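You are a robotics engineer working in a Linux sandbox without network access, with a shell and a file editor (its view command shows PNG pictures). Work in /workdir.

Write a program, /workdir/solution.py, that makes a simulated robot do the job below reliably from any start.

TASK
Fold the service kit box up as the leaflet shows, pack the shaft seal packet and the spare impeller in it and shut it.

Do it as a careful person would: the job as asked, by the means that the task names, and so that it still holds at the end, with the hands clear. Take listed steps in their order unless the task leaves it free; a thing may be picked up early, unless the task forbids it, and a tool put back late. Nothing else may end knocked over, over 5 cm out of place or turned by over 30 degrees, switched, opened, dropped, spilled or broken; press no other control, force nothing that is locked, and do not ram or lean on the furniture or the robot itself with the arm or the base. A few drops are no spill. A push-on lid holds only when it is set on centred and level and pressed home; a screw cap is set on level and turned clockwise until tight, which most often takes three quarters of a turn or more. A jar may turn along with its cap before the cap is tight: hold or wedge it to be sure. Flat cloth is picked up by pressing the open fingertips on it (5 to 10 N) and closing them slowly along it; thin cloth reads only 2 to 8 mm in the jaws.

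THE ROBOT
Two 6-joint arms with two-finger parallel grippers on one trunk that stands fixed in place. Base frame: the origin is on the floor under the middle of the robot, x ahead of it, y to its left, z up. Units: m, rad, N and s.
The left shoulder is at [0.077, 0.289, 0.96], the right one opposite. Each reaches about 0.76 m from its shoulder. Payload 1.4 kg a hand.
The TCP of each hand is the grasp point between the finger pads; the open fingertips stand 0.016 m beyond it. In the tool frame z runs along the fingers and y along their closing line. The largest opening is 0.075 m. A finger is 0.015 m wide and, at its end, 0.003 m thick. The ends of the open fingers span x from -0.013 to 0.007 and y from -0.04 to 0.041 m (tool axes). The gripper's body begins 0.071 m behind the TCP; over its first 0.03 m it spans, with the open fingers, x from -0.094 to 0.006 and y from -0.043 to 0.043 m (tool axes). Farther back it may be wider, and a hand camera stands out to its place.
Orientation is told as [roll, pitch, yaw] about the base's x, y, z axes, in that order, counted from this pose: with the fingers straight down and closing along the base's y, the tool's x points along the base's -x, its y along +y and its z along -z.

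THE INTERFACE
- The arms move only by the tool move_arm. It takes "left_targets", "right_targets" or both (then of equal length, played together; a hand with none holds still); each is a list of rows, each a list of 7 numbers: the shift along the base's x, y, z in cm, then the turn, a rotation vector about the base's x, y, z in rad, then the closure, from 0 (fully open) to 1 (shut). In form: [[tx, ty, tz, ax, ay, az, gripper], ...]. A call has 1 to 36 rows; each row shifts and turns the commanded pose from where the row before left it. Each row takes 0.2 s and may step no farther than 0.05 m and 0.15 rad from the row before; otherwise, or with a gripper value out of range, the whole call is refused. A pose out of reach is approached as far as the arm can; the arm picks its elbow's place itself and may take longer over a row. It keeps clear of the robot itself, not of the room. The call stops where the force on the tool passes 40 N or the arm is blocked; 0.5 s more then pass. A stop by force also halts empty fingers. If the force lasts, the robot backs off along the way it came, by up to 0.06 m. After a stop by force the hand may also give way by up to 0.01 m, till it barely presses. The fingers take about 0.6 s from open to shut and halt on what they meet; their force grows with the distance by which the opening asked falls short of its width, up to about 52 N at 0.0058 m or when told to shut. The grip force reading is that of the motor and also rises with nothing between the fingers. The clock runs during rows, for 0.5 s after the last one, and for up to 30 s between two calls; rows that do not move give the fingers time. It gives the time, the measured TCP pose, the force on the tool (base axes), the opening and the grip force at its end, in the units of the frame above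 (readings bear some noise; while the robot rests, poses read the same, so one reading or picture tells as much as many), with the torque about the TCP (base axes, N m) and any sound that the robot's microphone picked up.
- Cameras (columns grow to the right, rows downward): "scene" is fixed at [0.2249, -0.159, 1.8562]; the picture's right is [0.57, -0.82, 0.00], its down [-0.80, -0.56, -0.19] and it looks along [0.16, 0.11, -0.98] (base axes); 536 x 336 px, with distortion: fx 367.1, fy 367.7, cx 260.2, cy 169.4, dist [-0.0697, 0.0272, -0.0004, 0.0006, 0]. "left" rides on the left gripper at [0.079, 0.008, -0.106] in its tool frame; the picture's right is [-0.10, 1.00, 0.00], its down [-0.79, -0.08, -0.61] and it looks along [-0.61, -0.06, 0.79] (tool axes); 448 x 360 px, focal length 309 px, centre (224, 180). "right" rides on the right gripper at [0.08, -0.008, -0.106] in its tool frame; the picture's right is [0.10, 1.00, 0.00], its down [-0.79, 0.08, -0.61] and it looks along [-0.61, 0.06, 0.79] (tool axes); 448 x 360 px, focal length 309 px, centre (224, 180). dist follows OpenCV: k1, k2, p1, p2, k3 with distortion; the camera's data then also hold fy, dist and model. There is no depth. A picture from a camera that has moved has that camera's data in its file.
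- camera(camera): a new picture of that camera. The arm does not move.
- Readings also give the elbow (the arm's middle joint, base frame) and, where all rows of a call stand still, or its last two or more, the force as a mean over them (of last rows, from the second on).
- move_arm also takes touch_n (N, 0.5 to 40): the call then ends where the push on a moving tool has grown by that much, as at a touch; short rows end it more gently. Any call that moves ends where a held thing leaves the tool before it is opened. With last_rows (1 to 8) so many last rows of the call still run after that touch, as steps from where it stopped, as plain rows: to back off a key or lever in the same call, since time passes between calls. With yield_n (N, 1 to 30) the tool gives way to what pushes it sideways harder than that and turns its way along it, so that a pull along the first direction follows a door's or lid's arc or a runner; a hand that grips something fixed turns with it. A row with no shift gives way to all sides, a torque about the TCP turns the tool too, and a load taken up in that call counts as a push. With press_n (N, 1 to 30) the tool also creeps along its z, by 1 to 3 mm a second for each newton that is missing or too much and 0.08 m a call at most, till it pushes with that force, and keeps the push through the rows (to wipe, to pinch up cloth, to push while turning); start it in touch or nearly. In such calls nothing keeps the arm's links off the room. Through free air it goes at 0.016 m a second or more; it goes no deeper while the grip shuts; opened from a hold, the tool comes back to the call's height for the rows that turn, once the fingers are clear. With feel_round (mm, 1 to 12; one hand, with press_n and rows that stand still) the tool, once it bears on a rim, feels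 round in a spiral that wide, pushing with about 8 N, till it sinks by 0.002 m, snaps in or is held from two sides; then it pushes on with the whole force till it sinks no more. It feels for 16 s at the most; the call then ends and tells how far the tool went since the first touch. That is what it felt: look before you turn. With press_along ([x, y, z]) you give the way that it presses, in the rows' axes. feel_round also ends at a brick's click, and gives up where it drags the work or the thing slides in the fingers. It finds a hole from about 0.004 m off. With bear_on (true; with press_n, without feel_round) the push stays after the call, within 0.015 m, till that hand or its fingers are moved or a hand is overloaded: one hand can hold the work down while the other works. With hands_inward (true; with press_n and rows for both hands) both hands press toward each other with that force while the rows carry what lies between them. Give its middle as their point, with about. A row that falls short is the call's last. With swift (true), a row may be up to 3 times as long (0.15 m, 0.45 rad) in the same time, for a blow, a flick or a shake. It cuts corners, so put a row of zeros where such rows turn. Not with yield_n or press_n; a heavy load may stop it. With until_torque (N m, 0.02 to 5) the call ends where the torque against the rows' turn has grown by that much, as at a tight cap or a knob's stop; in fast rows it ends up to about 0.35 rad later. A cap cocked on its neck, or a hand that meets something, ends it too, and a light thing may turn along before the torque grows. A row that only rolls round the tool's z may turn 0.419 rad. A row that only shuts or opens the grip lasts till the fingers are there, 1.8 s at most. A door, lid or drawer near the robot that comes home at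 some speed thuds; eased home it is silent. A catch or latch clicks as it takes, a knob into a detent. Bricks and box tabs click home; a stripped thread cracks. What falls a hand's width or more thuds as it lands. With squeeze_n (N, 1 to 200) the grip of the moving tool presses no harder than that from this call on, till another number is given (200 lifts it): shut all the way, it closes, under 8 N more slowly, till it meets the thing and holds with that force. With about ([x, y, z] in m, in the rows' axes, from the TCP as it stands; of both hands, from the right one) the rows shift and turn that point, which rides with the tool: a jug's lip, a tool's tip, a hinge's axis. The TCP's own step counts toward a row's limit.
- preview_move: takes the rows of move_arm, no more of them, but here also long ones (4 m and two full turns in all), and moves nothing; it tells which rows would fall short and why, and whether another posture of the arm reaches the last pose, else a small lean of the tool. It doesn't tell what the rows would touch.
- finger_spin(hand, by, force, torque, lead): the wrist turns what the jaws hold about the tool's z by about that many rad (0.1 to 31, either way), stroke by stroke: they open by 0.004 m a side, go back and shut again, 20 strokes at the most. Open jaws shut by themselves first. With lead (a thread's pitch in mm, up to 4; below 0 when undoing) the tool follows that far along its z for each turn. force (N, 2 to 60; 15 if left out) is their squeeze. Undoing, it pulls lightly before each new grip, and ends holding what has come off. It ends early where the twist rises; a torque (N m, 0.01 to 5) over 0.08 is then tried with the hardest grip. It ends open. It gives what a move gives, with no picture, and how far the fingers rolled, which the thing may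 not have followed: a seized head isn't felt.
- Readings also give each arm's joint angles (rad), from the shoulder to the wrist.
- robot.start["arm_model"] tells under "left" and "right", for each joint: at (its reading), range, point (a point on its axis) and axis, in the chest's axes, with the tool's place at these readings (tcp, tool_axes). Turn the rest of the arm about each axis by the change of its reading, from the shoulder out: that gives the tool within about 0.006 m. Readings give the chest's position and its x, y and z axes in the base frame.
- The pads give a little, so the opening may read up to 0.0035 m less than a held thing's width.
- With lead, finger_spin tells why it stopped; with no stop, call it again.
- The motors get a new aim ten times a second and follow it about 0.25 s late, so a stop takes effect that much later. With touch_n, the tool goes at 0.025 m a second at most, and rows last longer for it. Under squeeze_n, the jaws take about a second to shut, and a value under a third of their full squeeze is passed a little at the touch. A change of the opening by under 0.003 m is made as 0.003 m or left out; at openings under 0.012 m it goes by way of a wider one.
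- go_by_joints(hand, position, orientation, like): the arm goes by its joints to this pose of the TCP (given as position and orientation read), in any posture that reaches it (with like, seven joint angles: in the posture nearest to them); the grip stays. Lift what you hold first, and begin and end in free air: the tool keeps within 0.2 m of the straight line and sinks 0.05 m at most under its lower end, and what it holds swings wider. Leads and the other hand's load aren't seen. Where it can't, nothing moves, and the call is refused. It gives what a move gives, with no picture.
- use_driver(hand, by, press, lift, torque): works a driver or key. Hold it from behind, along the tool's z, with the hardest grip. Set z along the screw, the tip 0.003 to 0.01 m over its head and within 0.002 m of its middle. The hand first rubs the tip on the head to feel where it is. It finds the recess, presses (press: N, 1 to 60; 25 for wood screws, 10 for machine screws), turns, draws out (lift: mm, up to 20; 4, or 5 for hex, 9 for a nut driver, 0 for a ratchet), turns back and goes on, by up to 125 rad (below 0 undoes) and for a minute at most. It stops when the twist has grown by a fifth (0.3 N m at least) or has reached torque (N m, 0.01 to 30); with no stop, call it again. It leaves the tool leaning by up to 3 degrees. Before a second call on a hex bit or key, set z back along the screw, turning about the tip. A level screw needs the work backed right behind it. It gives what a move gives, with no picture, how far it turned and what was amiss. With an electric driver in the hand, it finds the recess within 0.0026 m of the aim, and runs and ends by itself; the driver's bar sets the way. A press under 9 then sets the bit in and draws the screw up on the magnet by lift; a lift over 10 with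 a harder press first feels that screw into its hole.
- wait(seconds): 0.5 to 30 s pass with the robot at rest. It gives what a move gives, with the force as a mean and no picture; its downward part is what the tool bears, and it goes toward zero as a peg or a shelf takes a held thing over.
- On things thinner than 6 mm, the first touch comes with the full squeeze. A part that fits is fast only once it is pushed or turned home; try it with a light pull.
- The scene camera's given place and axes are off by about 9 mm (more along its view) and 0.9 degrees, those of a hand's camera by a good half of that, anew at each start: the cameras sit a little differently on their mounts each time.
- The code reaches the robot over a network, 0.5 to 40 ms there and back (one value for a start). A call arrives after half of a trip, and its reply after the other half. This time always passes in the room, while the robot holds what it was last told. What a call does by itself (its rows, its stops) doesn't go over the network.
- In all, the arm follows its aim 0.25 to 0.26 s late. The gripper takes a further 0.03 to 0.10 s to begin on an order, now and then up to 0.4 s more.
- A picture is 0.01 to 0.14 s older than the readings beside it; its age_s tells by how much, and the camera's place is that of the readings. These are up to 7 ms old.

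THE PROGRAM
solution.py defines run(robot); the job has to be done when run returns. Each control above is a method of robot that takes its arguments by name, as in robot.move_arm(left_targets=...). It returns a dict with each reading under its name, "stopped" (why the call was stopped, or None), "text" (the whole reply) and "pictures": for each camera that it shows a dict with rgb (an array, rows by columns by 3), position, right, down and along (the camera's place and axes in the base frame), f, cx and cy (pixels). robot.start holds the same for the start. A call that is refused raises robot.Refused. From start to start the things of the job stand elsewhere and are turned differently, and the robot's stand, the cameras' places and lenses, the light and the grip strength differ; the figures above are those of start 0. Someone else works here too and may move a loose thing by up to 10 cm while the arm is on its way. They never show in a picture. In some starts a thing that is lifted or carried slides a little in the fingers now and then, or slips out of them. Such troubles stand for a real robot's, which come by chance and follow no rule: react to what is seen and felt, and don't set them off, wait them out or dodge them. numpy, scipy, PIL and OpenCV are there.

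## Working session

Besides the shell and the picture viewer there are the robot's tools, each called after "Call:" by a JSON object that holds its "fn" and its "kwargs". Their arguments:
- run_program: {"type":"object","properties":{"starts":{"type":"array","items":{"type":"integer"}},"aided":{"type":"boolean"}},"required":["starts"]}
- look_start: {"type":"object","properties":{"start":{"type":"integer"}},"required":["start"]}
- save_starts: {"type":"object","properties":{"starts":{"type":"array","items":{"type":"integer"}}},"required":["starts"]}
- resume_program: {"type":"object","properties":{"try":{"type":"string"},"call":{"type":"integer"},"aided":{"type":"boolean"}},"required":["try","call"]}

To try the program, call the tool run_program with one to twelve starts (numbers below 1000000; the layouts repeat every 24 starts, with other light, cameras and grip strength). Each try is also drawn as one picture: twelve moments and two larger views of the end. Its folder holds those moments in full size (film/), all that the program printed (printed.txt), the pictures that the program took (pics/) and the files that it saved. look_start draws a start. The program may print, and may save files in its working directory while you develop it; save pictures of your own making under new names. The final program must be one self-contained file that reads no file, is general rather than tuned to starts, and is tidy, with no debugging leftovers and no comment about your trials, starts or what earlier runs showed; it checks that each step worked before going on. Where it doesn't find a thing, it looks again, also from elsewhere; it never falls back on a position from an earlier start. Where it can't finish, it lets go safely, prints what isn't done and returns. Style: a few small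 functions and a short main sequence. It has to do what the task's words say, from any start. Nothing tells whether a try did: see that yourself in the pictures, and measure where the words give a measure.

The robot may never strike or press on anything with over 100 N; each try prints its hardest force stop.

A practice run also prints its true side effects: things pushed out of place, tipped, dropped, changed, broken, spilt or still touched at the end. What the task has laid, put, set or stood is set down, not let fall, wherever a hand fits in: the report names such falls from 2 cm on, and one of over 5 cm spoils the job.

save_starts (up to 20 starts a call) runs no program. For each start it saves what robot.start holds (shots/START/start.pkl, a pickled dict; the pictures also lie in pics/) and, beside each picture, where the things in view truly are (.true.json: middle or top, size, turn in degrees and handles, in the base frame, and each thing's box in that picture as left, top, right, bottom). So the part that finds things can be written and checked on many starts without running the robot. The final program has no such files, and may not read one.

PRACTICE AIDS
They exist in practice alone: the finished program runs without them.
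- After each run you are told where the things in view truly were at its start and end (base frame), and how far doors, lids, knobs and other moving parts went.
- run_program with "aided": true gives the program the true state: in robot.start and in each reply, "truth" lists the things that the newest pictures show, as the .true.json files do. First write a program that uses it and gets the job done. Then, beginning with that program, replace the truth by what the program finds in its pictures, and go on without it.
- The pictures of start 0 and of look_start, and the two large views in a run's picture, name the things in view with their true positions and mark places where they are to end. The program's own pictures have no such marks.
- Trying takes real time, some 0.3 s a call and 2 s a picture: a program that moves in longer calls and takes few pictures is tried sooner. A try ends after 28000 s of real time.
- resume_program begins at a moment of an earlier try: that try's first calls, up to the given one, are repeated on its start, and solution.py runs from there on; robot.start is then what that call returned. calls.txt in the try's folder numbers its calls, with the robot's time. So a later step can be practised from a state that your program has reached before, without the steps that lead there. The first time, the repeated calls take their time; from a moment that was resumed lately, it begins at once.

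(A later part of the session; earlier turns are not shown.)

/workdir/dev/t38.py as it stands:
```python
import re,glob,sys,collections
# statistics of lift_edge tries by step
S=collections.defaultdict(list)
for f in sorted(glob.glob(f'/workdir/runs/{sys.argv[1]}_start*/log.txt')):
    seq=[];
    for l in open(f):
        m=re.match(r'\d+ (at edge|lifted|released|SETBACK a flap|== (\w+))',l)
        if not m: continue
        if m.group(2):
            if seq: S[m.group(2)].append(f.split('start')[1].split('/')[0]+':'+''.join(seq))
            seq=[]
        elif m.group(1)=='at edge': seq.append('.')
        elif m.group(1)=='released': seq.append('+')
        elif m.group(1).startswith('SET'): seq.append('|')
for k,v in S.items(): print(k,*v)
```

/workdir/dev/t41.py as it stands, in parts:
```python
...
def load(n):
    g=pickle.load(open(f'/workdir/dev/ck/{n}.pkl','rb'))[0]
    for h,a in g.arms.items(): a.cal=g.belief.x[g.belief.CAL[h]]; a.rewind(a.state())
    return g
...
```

```bash
cd /workdir; cat dev/p1.py
```

```text
"""Fold the service kit box, pack the seal packet and the impeller in it, and shut it.

Lengths are in mm, angles in degrees (joint angles in rad), forces in N. The box frame has its origin on the
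table under the middle of the base, X toward a side wall, Y toward the lid and Z up.
"""
import cv2
import numpy as np
from scipy.ndimage import gaussian_filter, map_coordinates
from scipy.spatial.transform import Rotation

DEG = np.pi / 180
X, Y, Z = np.eye(3)
HANDS = ("left", "right")
TABLE = 740.0


class Stuck(Exception):
    """A step cannot be completed."""


# ---------------------------------------------------------------- geometry

def vec(*v):
    return np.array(v, float)


def unit(v):
    return v / np.linalg.norm(v, axis=-1, keepdims=True)


def expm(v):
    return Rotation.from_rotvec(v).as_matrix()


def logm(R):
    return Rotation.from_matrix(R).as_rotvec()


def turn(axis, degrees):
    return expm(axis * degrees * DEG)


def heading(degrees):
    return vec(np.cos(degrees * DEG), np.sin(degrees * DEG), 0)


def bearing(direction):
    return np.arctan2(direction[1], direction[0]) / DEG


def upright(camera_side):
    """Tool axes with the fingers straight down and the camera toward the given heading."""
    x = heading(camera_side)
    return np.stack([x, np.cross(-Z, x), -Z], 1)


class View:
    """A pinhole camera with its picture."""

    def __init__(self, picture, position=None, axes=None):
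        self.rgb = picture["rgb"].astype(np.float32)
        self.position = 1000 * np.array(picture["position"]) if position is None else position
        self.axes = np.stack([picture[k] for k in ("right", "down", "along")], 1) if axes is None else axes
        self.focal = vec(picture["f"], picture.get("fy", picture["f"]))
        self.centre = vec(picture["cx"], picture["cy"])
        self.dist = picture.get("dist")

    def project(self, points):
        local = (points - self.position) @ self.axes
        xy = local[..., :2] / np.maximum(local[..., 2:], 1)
        if self.dist is not None:
            k1, k2, p1, p2, k3 = self.dist[:5]
            x, y = xy[..., 0], xy[..., 1]
            r2 = np.minimum(x * x + y * y, 2)
            radial = 1 + r2 * (k1 + r2 * (k2 + r2 * k3))
            xy = np.stack([x * radial + 2 * p1 * x * y + p2 * (r2 + 2 * x * x),
                           y * radial + 2 * p2 * x * y + p1 * (r2 + 2 * y * y)], -1)
        return xy * self.focal + self.centre


def tones(view):
    """Warmth (red over blue), lightness and yellowness (green over both) of every pixel, as logarithms."""
    red, green, blue = np.moveaxis(np.log(gaussian_filter(view.rgb, (0.7, 0.7, 0)) + 4), -1, 0)
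    return red - blue, (red + green + blue) / 3, green - (red + blue) / 2


def peak(before, middle, after):
    """Where a parabola through three values has its top, counted from the middle one."""
    return np.clip(0.5 * (before - after) / np.minimum(before - 2 * middle + after, -1e-6), -1, 1)


def sample(image, uv, outside=0.0):
    return map_coordinates(image, [uv[..., 1], uv[..., 0]], order=1, cval=outside)


# ---------------------------------------------------------------- the blank

CARD = 3.0
SIDE, EAR, END, LID, FLAP, WING = 86.5, 73.2, 76.6, 129.7, 272.0, 82.0


def blank_panels():
    """name: (parent, point on the crease, folding axis, outline), all as the blank lies flat."""
    def both(half):
        return half + [(-x, y) for x, y in half[::-1]]

    panels = {
        "base": (None, (0, 0), X, both([(SIDE, -END), (SIDE, END)])),
        "front": ("base", (0, -END), -X, both([(88, -129.6), (88, -END)])),
        "top": ("front", (0, -129.6), -X, both([(86, -136.5), (86, -129.6)])),
        "inner": ("top", (0, -136.5), -X, both([(81.2, -185.8), (84.4, -136.5)])),
        "back": ("base", (0, END), X, both([(88, END), (88, LID)])),
        "lid": ("back", (0, LID), X, both([(WING, LID), (WING, FLAP)])),
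        "flap": ("lid", (0, FLAP), X, both([(74, FLAP), (62, 316.7)])),
    }
    for m, tag in ((1, "+"), (-1, "-")):
        panels["side" + tag] = ("base", (m * SIDE, 0), -m * Y,
                                [(m * x, y) for x, y in ((SIDE, -EAR), (140, -EAR), (140, EAR), (SIDE, EAR))])
        for n, end in ((-1, "front"), (1, "back")):
            outline = ((90, EAR), (138, EAR), (138, 112), (128, 132), (90, 132))
            panels[f"{end} ear{tag}"] = ("side" + tag, (0, n * EAR), n * X, [(m * x, n * y) for x, y in outline])
        outline = ((WING, 135.5), (92, 137.5), (103, 146), (116, 163.5), (127.5, 184), (127.5, 247), (WING, 265.5))
        panels["wing" + tag] = ("lid", (m * WING, 0), -m * Y, [(m * x, y) for x, y in outline])
    return panels


PANELS = blank_panels()
NAMES = list(PANELS)


def blank_edges(spacing=4.0):
    """Points along the outlines, less the inner wall's tabs, with the outline's direction and the panel."""
    rows = []
    for i, (name, (_, _, _, outline)) in enumerate(PANELS.items()):
        for a, b in zip(np.array(outline), np.roll(outline, -1, 0)):
            for u in np.arange(3, np.linalg.norm(b - a) - 2, spacing):
                x, y = a + u * unit(b - a)
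                if not (y < -185 and 27 < abs(x) < 68):
                    rows.append([x, y, CARD / 2, *unit(b - a), 0, i])
    rows = np.array(rows)
    return rows[:, :3], rows[:, 3:6], rows[:, 6].astype(int)


EDGE_POINT, EDGE_ALONG, EDGE_PANEL = blank_edges()
PRISMS = [np.array([(x, y, z) for x, y in outline for z in (0, CARD)]) for *_, outline in PANELS.values()]
MOVES = np.eye(len(NAMES), dtype=bool)
for _i, (_parent, *_) in enumerate(PANELS.values()):
    if _parent:
        MOVES[_i] |= MOVES[NAMES.index(_parent)]


def fold_up(origin, yaw, angles):
    """Rotation and shift of every panel, and point and axis of its crease, for the given crease angles."""
    rotations, shifts, points, axes = [], [], [], []
    for (parent, point, axis, _), angle in zip(PANELS.values(), angles):
        i = NAMES.index(parent) if parent else None
        R, t = (rotations[i], shifts[i]) if parent else (turn(Z, yaw), origin)
        point = vec(*point, CARD / 2)
        points.append(R @ point + t)
        axes.append(R @ axis)
        rotations.append(R @ turn(axis, angle if parent else 0))
        shifts.append(points[-1] - rotations[-1] @ point)
    return tuple(map(np.array, (rotations, shifts, points, axes)))


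def box_outline(origin, yaw, angles):
    """Points along the edges of every panel."""
    rotations, shifts = fold_up(origin, yaw, angles)[:2]
    return np.einsum("nij,nj->ni", rotations[EDGE_PANEL], EDGE_POINT) + shifts[EDGE_PANEL]


def box_hulls(origin, yaw, angles):
    """The corners of every panel."""
    return [prism @ R.T + t for R, t, prism in zip(*fold_up(origin, yaw, angles)[:2], PRISMS)]


# ---------------------------------------------------------------- the arms

LINKS = np.array([[0, 0, 0], [20, 0, 0], [0, 0, 264], [-60, 0, 245], [0, 0, 74], [0, 0, 0]], float)
JOINT_AXES = np.array([Z, Y, Y, Y, X, Z])
WRIST_TO_TCP = vec(44, 0, 166.3)
JOINT_LOW = vec(-2.58, -1.53, 0.3, -1.536, -1.53, -2.059)
JOINT_HIGH = vec(2.58, 2.05, 3.05, 1.536, 1.53, 2.059)
STIFFNESS = 1000 * vec(80, 80, 80, 10, 10, 10)
FRICTION = vec(0.003, 0.013, 0.009, 0.007, 0.0085, 0.007)
DROOP = vec(0, 0.003, -0.007, 0.003, 0, 0)
TIP = vec(0, 0, 16)
OPEN = 75.0


def chain(shoulder, joints):
    """TCP, tool axes, and the axis and a point of every joint, for any number of postures."""
    turns = expm((JOINT_AXES * joints[..., None]).reshape(-1, 3)).reshape(*joints.shape, 3, 3)
    R, p, axes, points = np.broadcast_to(np.eye(3), turns[..., 0, :, :].shape), shoulder, [], []
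    for k in range(6):
        p = p + R @ LINKS[k]
        axes.append(R @ JOINT_AXES[k])
        points.append(p)
        R = R @ turns[..., k, :, :]
    return p + R @ WRIST_TO_TCP, R, np.stack(axes, -2), np.stack(points, -2)


def solve(shoulder, tcp, R):
    """Joint angles for any number of poses, and the margin (rad) that each keeps to the arm's limits."""
    wrist = tcp - R @ WRIST_TO_TCP - shoulder
    swing = np.arctan2(wrist[..., 1], wrist[..., 0])
    c, s = np.cos(swing)[..., None], np.sin(swing)[..., None]
    ahead, aside = c * R[..., 0, :] + s * R[..., 1, :], c * R[..., 1, :] - s * R[..., 0, :]
    pitch = np.arctan2(ahead[..., 2], R[..., 2, 2]) % (2 * np.pi)
    out = np.hypot(wrist[..., 0], wrist[..., 1]) - LINKS[1, 0] - LINKS[4, 2] * np.sin(pitch)
    up = wrist[..., 2] - LINKS[4, 2] * np.cos(pitch)
    upper, fore = LINKS[2, 2], np.linalg.norm(LINKS[3])
    stretch = (out ** 2 + up ** 2 - upper ** 2 - fore ** 2) / (2 * upper * fore)
    bend = np.arccos(np.clip(stretch, -1, 1))
    lift = np.arctan2(out, up) - np.arctan2(fore * np.sin(bend), upper + fore * np.cos(bend))
    elbow = bend - np.arctan2(LINKS[3, 0], LINKS[3, 2])
    joints = np.stack([swing, lift, elbow, pitch - lift - elbow, -np.arcsin(np.clip(aside[..., 2], -1, 1)),
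                       np.arctan2(aside[..., 0], aside[..., 1])], -1)
    margin = np.minimum(joints - JOINT_LOW, JOINT_HIGH - joints).min(-1)
    return joints, np.minimum(margin, 2 * (0.98 - stretch))


# balls that cover an open hand, from its TCP: fingers, body, camera; the last five radii are for wrist and arm
BALLS = np.array([[0, 38, 6], [0, -38, 6], [-31, 35, -51], [-31, -35, -51], [-52, 0, -82], [-40, 0, -142],
                  [88, 0, -122], [25, 0, -118]], float)
RADII = vec(10, 10, 37, 37, 55, 38, 22, 18, 44, 54, 48, 98, 48)


def other(name):
    return HANDS[name == "left"]


def balls_of(shoulder, joints, opening):
    tcp, R, axes, points = chain(shoulder, joints)
    hand = tcp[..., None, :] + (opening / OPEN * Y + X + Z) * BALLS @ R.swapaxes(-1, -2)
    root, elbow, knuckle, wrist = (points[..., k, :] for k in range(1, 5))
    arm = [0.16 * knuckle + 0.84 * wrist - 70 * axes[..., 4, :], knuckle, 0.43 * elbow + 0.57 * knuckle,
           elbow + 0.31 * np.cross(knuckle - elbow, axes[..., 2, :]), (root + elbow) / 2]
    return np.concatenate([hand, np.stack(arm, -2)], -2)


def gravity_load(shoulder, joints):
    """The weight's torque on each joint, scaled to about one."""
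    tcp, R, axes, points = chain(shoulder, joints)
    masses = ((1.0, points[1:3].mean(0), 2), (1.0, points[2:4].mean(0), 3), (0.85, points[4], 4),
              (0.7, tcp + R @ vec(-40, 0, -110), 6))
    torque = sum((np.arange(6) < n) * np.sum(np.cross(at - points, -9.81 * kg * Z) * axes, 1) for kg, at, n in masses)
    return torque / vec(1000, 6000, 3000, 1000, 1000, 1000)


class Arm:
    """One arm: its readings, its calibration, and the rows that bring a point of the hand to a goal."""

    # joint offsets, sag of four joints, camera shift and camera turn
    SPREAD = np.r_[[1.3 * DEG] * 3, [2 * DEG] * 3, [0.5 * DEG] * 4, [5.0] * 3, [0.5 * DEG] * 3]
    USUAL = np.r_[[0] * 6, vec(0.5, 0.2, 1.0, 1.0) * DEG, [0] * 6]

    def __init__(self, name, start, calibration):
        self.name, self.cal = name, calibration
        self.shoulder = 1000 * np.array(start["chest position"]) + vec(60, 300 if name == "left" else -300, 0)
        self.read(start)
        tcp, R = chain(self.shoulder, self.joints)[:2]
        view = View(start["pictures"][name])
        self.mount = (view.position - tcp) @ R, R.T @ view.axes
        self.point, self.width = TIP, self.opening
        self.fingers = None
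        self.rest()

    def read(self, reply):
        R = Rotation.from_euler("xyz", reply[self.name + "_orientation"]).as_matrix() @ upright(180)
        self.joints = solve(self.shoulder, 1000 * np.array(reply[self.name + "_position"]), R)[0]
        self.opening = 1000 * reply[self.name + "_gripper_width"]

    def rest(self):
        """Take the measured posture as the commanded one."""
        self.aim, self.sent = self.joints, self.joints
        self.sliding, self.force = np.zeros(6), np.zeros(3)
        self.rows, self.done = [], self.state()

    def state(self):
        return self.aim, self.sent, self.sliding, self.force, self.width

    def rewind(self, state):
        """Forget the queued rows and go on from an earlier command."""
        self.aim, self.sent, self.sliding, self.force, self.width = self.done = state
        self.rows = []

    def queue(self, step, count):
        """Add rows that share a step of the commanded pose, each with the command that it leads to."""
        closure = float(np.clip(1 - self.width / OPEN, 0, 1))
        self.rows += [([*map(float, step / count), closure], self.state()) for _ in range(count)]

    def slack(self, joints):
        return self.cal[:6] + np.r_[0, self.cal[6:10], 0] * gravity_load(self.shoulder, joints)

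    def pose(self, joints=None):
        """Where the chosen point of the hand truly is, and the tool axes."""
        joints = self.joints if joints is None else joints
        tcp, R = chain(self.shoulder, joints + self.slack(joints))[:2]
        return tcp + R @ self.point, R

    def camera(self):
        """Place and axes of the hand camera, and how both change with the calibration."""
        tcp, R, axes, points = chain(self.shoulder, self.joints + self.slack(self.joints))
        position = tcp + R @ (self.mount[0] + self.cal[10:13])
        twists = np.c_[np.cross(axes, position - points), axes]
        sag = (twists * gravity_load(self.shoulder, self.joints)[:, None])[1:5]
        change = np.r_[twists, sag, np.kron(np.eye(2), R.T)]
        return position, R @ expm(self.cal[13:16]) @ self.mount[1], change.T

    def push(self):
        """The force that the hand exerts, from how far the joints are held back."""
        tcp, R, axes, points = chain(self.shoulder, self.joints)
        lever = np.cross(axes, tcp + R @ self.point - points) / (STIFFNESS * FRICTION)[:, None]
        lag = (self.sent - self.joints - DROOP) / FRICTION - 0.7 * self.sliding
        return np.linalg.lstsq(lever, lag, rcond=None)[0]

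    def balls(self):
        """The balls that cover the arm, as it stands and as it is commanded."""
        return balls_of(self.shoulder, np.array([self.joints, self.sent]), self.opening)

    def give(self, direction):
        """How far the hand is held back for each newton that it exerts in a direction."""
        tcp, R, axes, points = chain(self.shoulder, self.aim)
        lever = np.cross(axes, tcp + R @ self.point - points)
        return np.linalg.norm(lever.T @ (lever @ direction / STIFFNESS))

    def reach(self, p, R, force, width):
        """Queue rows toward a true pose, led by what friction and the wanted force will hold the joints back."""
        joints, margin = solve(self.shoulder, p - R @ self.point, R)
        if margin < -0.25:
            raise Stuck(f"a pose is out of the {self.name} arm's reach")
        _, _, axes, points = chain(self.shoulder, joints)
        aim = joints - self.slack(joints)
        self.sliding = np.clip(self.sliding + (aim - self.aim) / 0.004, -1, 1)
        lead = np.cross(axes, p - points) @ force / STIFFNESS + FRICTION * self.sliding + DROOP
        sent = np.clip(aim + lead, JOINT_LOW + 0.01, JOINT_HIGH - 0.01)
        (p0, R0), (p1, R1) = chain(self.shoulder, self.sent)[:2], chain(self.shoulder, sent)[:2]
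        self.aim, self.sent, self.force, self.width = aim, sent, force, width
        step = np.r_[(p1 - p0) / 10, logm(R1 @ R0.T)]
        self.queue(step, int(max(np.linalg.norm(step[:3]) / 4.9, np.linalg.norm(step[3:]) / 0.148)) + 1)


def finger_hull(side, opening):
    """Corners of one finger in the tool frame."""
    corners = [(6, 0, 16), (-6, 0, 16), (6, 3, 16), (-6, 3, 16), (7, 0, -65), (7, 32, -42), (7, 32, -65),
               (-70, 0, -42), (-70, 32, -42)]
    return np.array(corners, float) * [1, side, 1] + side * opening / 2 * Y


def hand_hulls(arm):
    """Convex pieces that cover the hand and the forearm, in the base frame."""
    tcp, R, _, points = chain(arm.shoulder, arm.joints + arm.slack(arm.joints))
    cube = np.array([[x, y, z] for x in (-1, 1) for y in (-1, 1) for z in (-1, 1)], float)
    hulls = [tcp + finger_hull(side, arm.opening) @ R.T for side in (1, -1)]
    hulls.append(tcp + (vec(-44, 0, -115) + cube * [52, 58, 55]) @ R.T)
    hulls.append(tcp + (vec(50, 0, -125) + cube * [60, 25, 25]) @ R.T)
    return hulls + [np.r_[a + 40 * cube, b + 40 * cube] for a, b in zip(points[1:4], points[2:5])]


def covered(view, hulls, margin):
    """The pixels that convex pieces hide, widened by a margin."""
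    mask = np.zeros(view.rgb.shape[:2], np.uint8)
    for hull in hulls:
        hull = np.concatenate([hull, (hull[:, None] + hull[None]).reshape(-1, 3) / 2])
        hull = hull[(hull - view.position) @ view.axes[:, 2] > 15]
        if len(hull):
            cv2.fillConvexPoly(mask, cv2.convexHull((16 * view.project(hull)).astype(np.int32)), 1, shift=4)
    return cv2.dilate(mask, cv2.getStructuringElement(cv2.MORPH_ELLIPSE, (2 * margin + 1,) * 2)) > 0


# ---------------------------------------------------------------- what is known of the box and the arms

class Belief:
    """A Kalman estimate of the box's place, its crease angles and both arms' calibration, fed by pictures."""

    PLACE, ANGLES = slice(0, 4), slice(4, 4 + len(NAMES))
    CAL = {"left": slice(ANGLES.stop, ANGLES.stop + 16), "right": slice(ANGLES.stop + 16, ANGLES.stop + 32)}

    def __init__(self, start):
        self.x = np.r_[0, 0, TABLE, 0, np.zeros(len(NAMES)), Arm.USUAL, Arm.USUAL]
        self.cov = np.diag(np.r_[15, 15, 3, 3, np.full(len(NAMES), 0.05), Arm.SPREAD, Arm.SPREAD] ** 2)
        self.arms = {name: Arm(name, start, self.x[self.CAL[name]]) for name in HANDS}

    @property
    def origin(self):
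        return self.x[:3].copy()

    @property
    def axes(self):
        return turn(Z, self.x[3])

    @property
    def pose(self):
        return self.x[[0, 1, 3]]

    @property
    def angles(self):
        return self.x[self.ANGLES]

    def place_box(self, place, yaw):
        """Adopt a rough place."""
        self.x[:2], self.x[3] = place[:2], yaw
        self.loosen(6, 2)

    def angle(self, name):
        return self.x[self.ANGLES][NAMES.index(name)]

    def expect(self, name, angle, spread):
        """Replace what is known of a crease."""
        i = self.ANGLES.start + NAMES.index(name)
        self.x[i], self.cov[i], self.cov[:, i] = angle, 0, 0
        self.cov[i, i] = spread ** 2

    def loosen(self, shift, twist):
        """Allow for the box having slid."""
        self.cov[self.PLACE, self.PLACE] += np.diag(vec(shift, shift, 0, twist) ** 2)

    def folded(self):
        return fold_up(self.origin, self.x[3], self.x[self.ANGLES])

    def outline(self):
        return box_outline(self.origin, self.x[3], self.angles)

    def hand_view(self, name, picture, jitter=np.zeros(6)):
        position, axes, _ = self.arms[name].camera()
        return View(picture, position + jitter[:3], expm(jitter[3:]) @ axes)

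    def motion_in(self, view, name, points):
        """How the pixels of fixed points move with the state and with the camera's own jitter."""
        pixel = np.stack([view.project(points + 0.01 * e) - view.project(points) for e in np.eye(3)], -1) / 0.01
        jitter = -np.concatenate([pixel, np.cross((points - view.position)[:, None], pixel)], -1)
        state = np.zeros((len(points), 2, len(self.x)))
        state[..., self.CAL[name]] = jitter @ self.arms[name].camera()[2]
        return pixel, np.concatenate([state, jitter], -1)

    def see_fingertips(self, name, pictures):
        """Fix the camera's mount by the tips of the open fingers, which stay dark in every picture."""
        arm = self.arms[name]
        brightest = np.max([gaussian_filter(p["rgb"].mean(2), 0.6) for p in pictures], 0)
        tips = np.array([[5.5, side * 39.5, 16] for side in (1, -1)])

        def pixels(cal):
            return View(pictures[0], arm.mount[0] + cal[10:13], expm(cal[13:16]) @ arm.mount[1]).project(tips).ravel()

        found = []
        for u, v in pixels(np.zeros(16)).reshape(2, 2).astype(int):
            patch = brightest[v - 55:v + 75, u - 55:u + 55]
            level = (np.percentile(patch, 3) + np.percentile(patch[:15], 50)) / 2
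            labels = cv2.connectedComponents((patch < level).astype(np.uint8))[1]
            finger = np.isin(labels, labels[-1][labels[-1] > 0])
            top = np.flatnonzero(finger.sum(1) >= 2)
            if not len(top) or top[0] < 3:
                return False
            rows = slice(top[0] - 1, top[0] + 3)
            column = np.nonzero(finger[rows])[1].mean()
            profile = sample(patch, np.c_[np.full(50, column), top[0] - 3 + np.arange(50) / 10])
            found += [u - 55 + column, v - 55 + top[0] - 3 + np.argmax(profile < level) / 10]
        H = np.zeros((4, len(self.x)))
        H[:, self.CAL[name]] = np.stack([pixels(arm.cal + 1e-4 * e) - pixels(arm.cal) for e in np.eye(16)], 1) / 1e-4
        gain = self.cov @ H.T @ np.linalg.inv(H @ self.cov @ H.T + 0.5 ** 2 * np.eye(4))
        self.x += gain @ (found - pixels(arm.cal))
        self.cov -= gain @ H @ self.cov
        return True

    def visible_edges(self, view, hidden):
        """Points of the box's silhouette that this camera sees, with their pixels, image normals and panels."""
        R = np.tile(self.folded()[0][EDGE_PANEL], (2, 1, 1))
        along, face = np.einsum("nij,nj->ni", R, np.r_[EDGE_ALONG, -EDGE_ALONG]), R[:, :, 2]
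        points = np.tile(self.outline(), (2, 1))
        outward = np.cross(along, points - view.position)
        points += CARD / 2 * np.sign(np.sum(outward * face, 1, keepdims=True)) * face
        uv = view.project(points)
        normal = unit((view.project(points + 0.1 * along) - uv)[:, ::-1] * [1, -1] + 1e-9)
        box = covered(view, box_hulls(self.origin, self.x[3], self.angles), 0).astype(np.float32)
        seen = ((points - view.position) @ view.axes[:, 2] > 40) & (sample(hidden, uv, 1) < 0.5)
        seen &= sample(box, uv + 2.2 * normal) + sample(box, uv + 8 * normal) < 0.3
        return points[seen], uv[seen], normal[seen], np.tile(EDGE_PANEL, 2)[seen]

    def see_box(self, name, picture):
        """Fit the box's outline to a hand camera's picture. Returns the share of the outline that agrees."""
        n = len(self.x)
        drift = np.zeros(n)
        drift[self.CAL[name]][:6] = 0.04 * DEG
        drift[self.ANGLES] = 2.0 * (np.abs(self.angles) > 10) * (np.diag(self.cov)[self.ANGLES] < 9)
        prior = np.r_[self.x, np.zeros(6)]
        information = np.linalg.inv(np.pad(self.cov + np.diag(drift ** 2), (0, 6))
                                    + np.diag(np.r_[np.zeros(n), [0.6] * 3, [0.12 * DEG] * 3] ** 2))
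        state, cov = prior.copy(), np.linalg.inv(information)
        view = self.hand_view(name, picture)
        own = self.arms[name]
        other = self.arms[HANDS[name == "left"]]
        hidden = covered(view, hand_hulls(own)[:3], 8) | covered(view, hand_hulls(other), 8)
        hidden = hidden.astype(np.float32)
        brown = np.minimum(tones(view)[0], 0.55)
        for shrink in (1, 0.8, 0.6, 0.4, 0.25, 0.15, 0.08, 0.04, 0.02):
            view = self.hand_view(name, picture, state[n:])
            points, uv, normal, panel = self.visible_edges(view, hidden)
            if len(points) < 10:
                break
            pixel, H = self.motion_in(view, name, points)
            _, _, creases, axes = self.folded()
            H[..., :3] = pixel
            H[..., 3] = np.einsum("nij,nj->ni", pixel, np.cross(Z, points - self.origin)) * DEG
            swing = np.cross(axes, points[:, None] - creases) * MOVES[panel][..., None] * DEG
            H[..., self.ANGLES][..., 1:] = np.einsum("nij,nkj->nik", pixel, swing[:, 1:])
            H = np.einsum("ni,nik->nk", normal, H)
            reach = np.clip(3 * shrink * np.sqrt(np.sum(H @ cov * H, 1)), 3, 60)
            offset, strength = nearest_edge(brown, hidden, uv, normal, reach)
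            found = strength > 0.1
            step = np.zeros(n + 6)
            for k in range(10):
                scale = np.maximum(0.7, reach * (1 if k < 2 else 0.2))
                weight = found / (1 + ((offset - H @ step) / scale) ** 2) ** 2 / (reach / 2) ** 2
                total = information + (H.T * weight) @ H
                step = np.linalg.solve(total, (H.T * weight) @ offset - information @ (state - prior))
            state += step
            self.x[:] = state[:n]
        else:
            agree = found & (np.abs(offset - H @ step) < 1.5)
            self.last_fit = view, uv, agree
            if agree.mean() > 0.4:
                self.cov = np.linalg.inv(total)[:n, :n]
                return agree.mean()
        self.x[:] = prior[:n]
        return 0.0


def nearest_edge(image, hidden, uv, normal, reach):
    """Offset and size of the clearest drop in the image along each normal, near ones preferred."""
    steps = np.arange(-reach.max() - 2, reach.max() + 2.1, 0.5)
    line = uv[:, None] + normal[:, None] * steps[:, None]
    values, blocked = sample(image, line), sample(hidden, line, 1) > 0
    drop = np.where(blocked[:, :-6] | blocked[:, 6:], 0, values[:, :-6] - values[:, 6:])
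    steps = steps[3:-3]
    away = np.abs(steps) / reach[:, None]
    best = np.clip(np.where(away <= 1, drop * (1 - 0.4 * away), -1).argmax(1), 1, len(steps) - 2)
    around = [drop[np.arange(len(uv)), best + k] for k in (-1, 0, 1)]
    return steps[best] + 0.5 * peak(*around), around[1]
```

```bash
cd /workdir; cat dev/sb.sh dev/sec.sh dev/devkit.py dev/dry.py; ls runs | tail -15; dev/sb.sh 119 170 2 | head -120
```

```text
#!/bin/bash
# setbacks of a batch
for d in /workdir/runs/$1_*; do echo "--- $(basename $d): $(grep -o '== [a-z]*' $d/log.txt | tail -1)"; grep -E 'SETBACK|Error|   ! ' $d/log.txt | grep -v "heard: click" | sed 's/ l:.*//' | cut -c1-${2:-170} | head -${3:-12}; done
#!/bin/bash
# sec.sh RUN_startK FROM TO : log lines between two call numbers
awk -v a=$2 -v b=$3 '{n=($1=="!")?$2:$1; if(n+0>0 && n==n+0) c=n} c>=a && c<=b' /workdir/runs/$1/log.txt | sed 's/| est.*//; s/ w[0-9.]* g[0-2] / /; s/ w[0-9.]* g[0-2]$//' | cut -c1-${4:-150}
import sys,os,pickle,glob,time,numpy as np,cv2
np.set_printoptions(precision=1,suppress=True,linewidth=220)
SHORT={'left side':'side-','right side':'side+','left front ear':'front ear-','right front ear':'front ear+','left back ear':'back ear-','right back ear':'back ear+',
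 'front wall':'front','wall top':'top','inner wall':'inner','back wall':'back','lid':'lid','lid flap':'flap','left lid wing':'wing-','right lid wing':'wing+'}
AB={'side-':'s-','side+':'s+','front ear-':'fe-','front ear+':'fe+','back ear-':'be-','back ear+':'be+','front':'fr','top':'tp','inner':'in','back':'bk','lid':'ld','flap':'fl','wing-':'w-','wing+':'w+'}
class Spy:
    "wraps the robot: counts calls, keeps the truth"
    def __init__(s,robot):
        s.r=robot; s.start=robot.start; s.Refused=robot.Refused; s.T={}; s.n=0; s.pics=[]; s.take(robot.start)
    def take(s,r):
        if 'clock' in r: s.clock=r['clock']
        if 'left_position' in r: s.last=r
        t=r.get('truth',[]); t=t if isinstance(t,list) else t['things']
        for x in t: n=x['name'].replace('service kit box ',''); s.T[SHORT.get(n,n)]=x
    def __getattr__(s,k):
        f=getattr(s.r,k)
        def g(**kw):
            r=f(**kw); s.n+=1; s.take(r)
            if k!='preview_move':
                odd=[l for l in r['text'].split('\n') if l and not l.startswith(('stops so far','left_','right_','clock','chest','left joints','right joints'))]
                if odd and k!='camera': print('   !',s.n,str(odd)[:300])
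            if k=='camera': s.pics.append(dict(n=s.n,cam=kw['camera'],pic=r['pictures'][kw['camera']],r={a:b for a,b in s.last.items() if a.startswith(('left_','right_'))},T=dict(s.T)))
            return r
        return g
    def ang(s,n): return s.T[n]['now']
    def box(s): b=s.T['service kit box']; return np.array(b['centre'])*1000,b['yaw']
def show(rig,tag,hands='',est=False):
    s=rig.robot; o=[f'{s.n} {tag}']
    for h,a in rig.arms.items():
        if h[0] in hands: o.append(f"{h[0]}:"+'%.0f,%.0f,%.0f'%tuple(rig.at(h)[0])+' P%.0f,%.0f,%.0f'%tuple(rig.push(h))+f" w{a.opening:.1f} g{s.last[h+'_grasp_force']:.0f}")
    if 'service kit box' in s.T:
        c,y=s.box(); b=np.r_[c,y,s.T['service kit box']['tilt']]; old=s.__dict__.setdefault('old',{})
        if est or np.abs(b-old.get('b',0)).max()>2.5: o.append(f"box{c.round().astype(int)} {y:.0f} t{b[4]:.0f}"); old['b']=b
        for n,t in s.T.items():
            if 'now' in t and (abs(t['now']-old.get(n,0))>1 or est and abs(t['now'])>1.5): o.append(f"{AB[n]}={t['now']:.0f}"); old[n]=t['now']
    if est: o.append(f"| est{rig.belief.x[:4]} "+' '.join(f"{AB[n]}={rig.belief.angle(n):.0f}" for n in AB if abs(rig.belief.angle(n))>0.9))
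    print(*o)
def key(r): return f"{r['clock']:.1f}_"+'_'.join(f'{v:.3f}' for v in list(r['left_position'])+list(r['right_position']))
def staged(robot,Rig,stages):
    "runs the stages; after each one a checkpoint is saved, which a resumed run picks up"
    sys.stdout=open('log.txt','w',buffering=1)
    spy=Spy(robot); first=0; rig=None
    if robot.start['clock']>0:
        best=None
        for f in glob.glob('/workdir/dev/ck/*.key'):
            v=np.loadtxt(f); d=abs(v[0]-spy.clock)*0.003+np.abs(v[1:]-np.r_[spy.last['left_position'],spy.last['right_position']]).sum()
            if best is None or d<best[0]: best=(d,f)
        print('resume',best); rig,name,spy.T,spy.n=pickle.load(open(best[1][:-4]+'.pkl','rb')); rig.robot=spy; spy.take(robot.start); rig.note(robot.start)
        for h,a in rig.arms.items(): a.cal=rig.belief.x[rig.belief.CAL[h]]; a.rewind(a.state())
        first=[f.__name__ for f in stages].index(name)+1
    else: rig=Rig(spy)
    try:
        for f in stages[first:]:
            f(rig); spy.take(spy.wait(seconds=0.5)); show(rig,'== '+f.__name__,est=True)
            rig.robot=None; p=f"/workdir/dev/ck/{os.path.basename(os.getcwd())}_{f.__name__}"
            pickle.dump((rig,f.__name__,spy.T,spy.n),open(p+'.pkl','wb')); rig.robot=spy
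            np.savetxt(p+'.key',np.r_[spy.clock,spy.last['left_position'],spy.last['right_position']])
    except Exception:
        import traceback; print(traceback.format_exc()[-1500:]); show(rig,'failed','lr',True)
    pickle.dump(spy.pics,open('pics.pkl','wb'))
"dry run: python3 dev/dry.py CHECKPOINT stage... ; arms follow their aims exactly"
import sys; sys.path.insert(0,'/workdir/dev'); sys.path.insert(0,'/workdir')
import solution as S, pickle, collections, time
from solution import *
import p3,p4,p5,p6
class Fake:
    n=0; clock=0; T={}; last=collections.defaultdict(lambda:9.0)
def play(g,**o):
    g.secs+=0.5+0.2*max(len(a.rows) for a in g.arms.values())
    for h,a in g.arms.items():
        r=np.array([x for x,_ in a.rows]); a.rewind(a.state())
        if len(r):
            a,b=np.linalg.norm(r[:,:3],axis=1).max(),np.linalg.norm(r[:,3:6],axis=1).max()
            if a>5 or b>0.15: print('  ROW TOO LONG',h,a,b)
        arm=g.arms[h]; arm.joints=arm.aim; arm.opening=arm.width if arm.width>0 else 52 if sys._getframe(1).f_globals['__name__']=='p4' else 2.3
    gap=(cdist(*(balls_of(a.shoulder,a.sent,a.opening) for a in g.arms.values()))-RADII-RADII[:,None]).min()
    if gap<15: print('  GAP',round(gap))
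    g.clicks+=sys._getframe(1).f_code.co_name=='click_tabs'
class OV:
    def find_angle(s,b,p): return b.angle(p)
    def find_box(s,o,y,*a): return o,np.mean(y),1
    def find_item(s,i,o,*a,**k): return o,0,float(sys._getframe(2).f_code.co_name!='lid_angle')
Rig.play=play; Rig.picture=lambda g,c:None; Rig.look=lambda g,h,p=None:(g.use_box_frame(),1)[1]; Rig.debug=lambda g,t,*a:t.startswith('SETB') and print(t); Rig.overview=lambda *a:OV()
g=pickle.load(open('/workdir/dev/ck/'+sys.argv[1]+'.pkl','rb'))[0]; g.robot=Fake(); g.secs=0; g.clicks=0
for h,a in g.arms.items(): a.cal=g.belief.x[g.belief.CAL[h]]; a.rewind(a.state())
p4.see_item=p6.see_item=lambda *a:True
pr=print; p4.draw_in=lambda g,i:g.items.update({i:(vec(520,-260,740),0)})
import builtins; builtins.print=lambda *a,**k: None if a and str(a[0]).startswith(('look','measure','inside','again')) else pr(*a,**k)
for n in sys.argv[2:]:
    t=time.time(); getattr(S,n+'_')(g); print('==',n,round(time.time()-t,1),round(g.secs)); g.secs=0
116_start4
117_start4
118_start4
119_start0
119_start1
119_start10
119_start12
119_start13
119_start16
119_start17
119_start18
119_start19
119_start2
119_start4
119_start5
--- 119_start0: == shut
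227 SETBACK a flap could not be lifted
   ! 266 ['stopped in row 12 (right hand): the held thing left the tool; the commanded pose is now the measured one']
--- 119_start1: == shut
239 SETBACK a flap could not be lifted
--- 119_start10: == 
   ! 110 ['stopped in row 13 (right hand): the force on the tool passed its limit at 40 N (the readings are from after the stop); the commanded pose is now the measured o
110 SETBACK a move was cut short: stopped in row 13 (right hand): the force on the tool passed its limit at 40 N (the readings are from after the stop); the commanded pos
--- 119_start12: == shut
118 SETBACK a flap could not be lifted
239 SETBACK a flap could not be lifted
--- 119_start13: == shut
217 SETBACK a flap could not be lifted
243 SETBACK a flap could not be lifted
--- 119_start16: == shut
235 SETBACK a flap could not be lifted
249 SETBACK the box is not where it was
--- 119_start17: == shut
252 SETBACK a flap could not be lifted
--- 119_start18: == 
272 SETBACK a flap could not be lifted
295 SETBACK a flap could not be lifted
--- 119_start19: == shut
248 SETBACK a flap could not be lifted
   ! 411 ['right hand out of reach, approached as far as the arm can: row 9 (row 9: the arm would meet the other arm; short by 0.003 m and 0.0 rad)']
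--- 119_start2: == shut
201 SETBACK a flap could not be lifted
   ! 624 ['right hand out of reach, approached as far as the arm can: row 1 (row 1: the arm would meet the other arm; short by 0.007 m and 0.017 rad)']
--- 119_start4: == shut
215 SETBACK a flap could not be lifted
   ! 254 ['stopped in row 13 (right hand): the held thing left the tool; the commanded pose is now the measured one']
--- 119_start5: == shut
240 SETBACK a flap could not be lifted
```

```bash
cd /workdir; dev/sec.sh 119_start16 205 262 190 | grep -v swept
```

```text
206 == ep box[378  -1 742] 15 t0 s-=88 be-=-32 s+=88 be+=-32 fe-=88 fe+=88 
bring front [377.1 -11.5  12.2] [411.5  60.6  26.9]
see packet scene [ 536.1 -235.9] 0 0.98
see impeller scene [ 612.4 -169.9] 0 1.0
slide left 1.46 [-86.5  -9.6  26.5] [49.  63.2  0. ] 15
look left 0.89
212 nipped l:-87,-10,25 P0,0,0 w2.6 g26
213 hold l:-87,-10,25 P0,0,0 w2.6 g25
214 slid l:-32,30,25 P0,0,1 w2.6 g26 box[408  69 742] 29 t0
look 0.87
right [ 1.2  0.7 40.6] (-12, 0, 6, -28) hold [ 0.  55.   6.5] [-0.  -5.9 -8.1] [ 0.   8.1 -5.9]
look left 0.93
221 hold l:-2,61,3 P-2,1,-15 bk=0 ld=-0
look right 0.91
224 at edge r:-14,-180,-3 P0,5,-4
225 lifted 91 -13 r:-14,-133,67 P-1,4,-1 fr=14 tp=53 in=14
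226 at edge r:-14,-175,-3 P0,4,-4 fr=1 tp=23 in=-0
227 lifted 77 -17 r:-15,-115,62 P-1,2,2 fr=43 tp=38 in=5
228 at edge r:-14,-175,-3 P0,5,-4 fr=13 tp=24 in=1
229 lifted 75 -18 r:-18,-113,61 P-0,2,0 fr=49 tp=30 in=2
230 at edge r:-13,-172,-3 P-0,4,-3 fr=15 tp=24 in=1
231 lifted 72 -21 r:-16,-106,62 P-0,1,0 fr=56 tp=28
232 at edge r:-15,-171,-3 P-0,4,-3 fr=18 tp=24
233 lifted 73 -17 r:-19,-107,59 P-1,2,2 fr=56 tp=26
234 at edge r:-16,-163,-3 P0,2,-3 fr=20 tp=24
235 lifted 72 -18 r:-19,-98,60 P-1,2,0 box[409  66 741] 30 t0 fr=66
235 SETBACK a flap could not be lifted l:-2,56,4 P-1,2,-16
again [412.7  57.9 740. ] 28.807228798914238 0.88
peer right 0.99 [180.   0.]
measure front 40.0 0.75 38
242 == front box[410  66 741] 30 t0 s-=88 be-=-32 s+=88 fr=30 be+=-32 tp=24 fe-=88 fe+=87 
right [ 1.3  0.7 31.4] (0, 0, 6, 20) hold [ 0.  55.   6.5] [-0.  -5.9 -8.1] [ 0.   8.1 -5.9]
look left 0.81
245 hold l:-3,60,3 P-1,2,-14
look right 0.0
look right 0.64
249 SETBACK the box is not where it was l:-68,48,2 P-1,2,-14
   ! 250 ['stopped in row 1 (right hand): the force on the tool passed its limit at 40 N (the readings are from after the stop); the commanded pose is now the measured one']
   ! 253 ['stopped in row 3 (right hand): the force on the tool passed its limit at 40 N (the readings are from after the stop); the commanded pose is now the measured one']
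again [411.   54.4 740. ] 28.61765048433817 0.93
peer right 0.99 [180.   0.]
measure front 85.0 0.0 85
right [ 1.2  0.8 23.3] (15, 0, 12, 20) hold [ 0.  45.   6.5] [-0.  -5.9 -8.1] [ 0.   8.1 -5.9]
look left 0.71
262 hold l:-1,52,2 P-2,-0,-18
look right 0.0
look right 0.0
peer right 0.74 [210  24]
look right 0.0
```

```bash
cd /workdir; python dev/t38.py 119 2>&1 | head -100 | cut -c1-200
```

```text
sm 0:.+ 1:.+ 10:..+ 12:.+ 13:.+ 16:.+ 17:.+ 18:.+ 19:.+ 2:.+ 4:.+ 5:.+
sp 0:.+ 1:.+ 10:.+ 12:......|+ 13:.+ 16:.+ 17:.+ 18:......+ 19:.+ 2:......|+ 4:.+ 5:.+
front 0:......| 1:......| 12:......|......| 13:......|......| 16:......| 17:......| 18:......|......| 19:......| 2:.+ 4:......| 5:......|
flap 0:.+ 1:..+ 12:.+ 13:......|+ 16:.+ 17:.+ 18:.+ 19:.+ 2:.+ 4:......|..+ 5:.+
wm 0:.........|+++ 1:...+ 12:.+ 13:..+ 16:.+ 17:.+ 18:.......+ 19:......+ 2:.+ 4:...+ 5:.+
wp 0:.+ 1:.+ 12:.+ 13:.+ 16:.+ 17:.+ 18:.+ 19:.+ 2:.+ 4:.+ 5:.+
```

```bash
cd /workdir; dev/sec.sh 119_start16 262 300 190 | grep -v swept | head -50; sed -n '243,256p' runs/119_start16/calls.txt | cut -c1-220; ls runs/119_start16/pics | awk -F_ '$1>=240 && $1<=262' | head -30; ls runs/119_start16
```

```text
262 hold l:-1,52,2 P-2,-0,-18
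look right 0.0
look right 0.0
peer right 0.74 [210  24]
look right 0.0
268 SETBACK the box's outline is not to be seen l:-1,52,2 P-2,-1,-19
again [415.7  53.  740. ] 28.68817222199536 0.94
peer right 0.75 [195.  24.]
measure front 40.0 0.79 42
right [ 1.4  0.9 25.5] (-15, 0, 12, 20) hold [-25.   55.    4.2] [-1.  -1.8 -9.8] [-4.9 -8.5  2.1]
look left 0.86
277 hold l:-24,59,3 P-1,-0,-17
look right 0.0
look right 0.82
243 493.4 s move_arm
244 493.4 s camera
245 497.2 s move_arm
246 499.8 s move_arm
247 499.8 s camera
248 501.5 s move_arm
249 501.5 s camera
250 502.6 s move_arm
251 506.6 s move_arm
252 507.3 s go_by_joints
253 508.4 s move_arm
254 509.1 s go_by_joints
255 509.1 s camera
256 511.6 s move_arm
242_scene.json
242_scene.png
243_scene.json
243_scene.png
245_left.json
245_left.png
252_left.json
252_left.png
256_left.json
256_left.png
259_right.json
259_right.png
calls.txt
film
film.png
log.txt
pics
pics.pkl
printed.txt
solution.py
```

```bash
cd /workdir; cat > dev/t42.py <<'EOF'
import sys,pickle,numpy as np,cv2
run=sys.argv[1]; ns=list(map(int,sys.argv[2:]))
P=pickle.load(open(f'/workdir/runs/{run}/pics.pkl','rb'))
ims=[]
for p in P:
    if p['n'] in ns:
        im=cv2.resize(p['pic']['rgb'][...,::-1].copy(),(448,360)); cv2.putText(im,f"{p['n']} {p['cam']}",(5,20),0,0.7,(0,0,255),2); ims.append(im)
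while len(ims)%3: ims.append(ims[0]*0)
cv2.imwrite('/workdir/dev/out/m.png',np.vstack([np.hstack(ims[i:i+3]) for i in range(0,len(ims),3)]))
print([p['n'] for p in P if min(ns)-10<p['n']<max(ns)+10])
EOF
python dev/t42.py 119_start16 247 249 259 264 266 268
```

```text
[238, 240, 244, 247, 249, 255, 257, 261, 264, 266, 268, 271, 273, 276]
```

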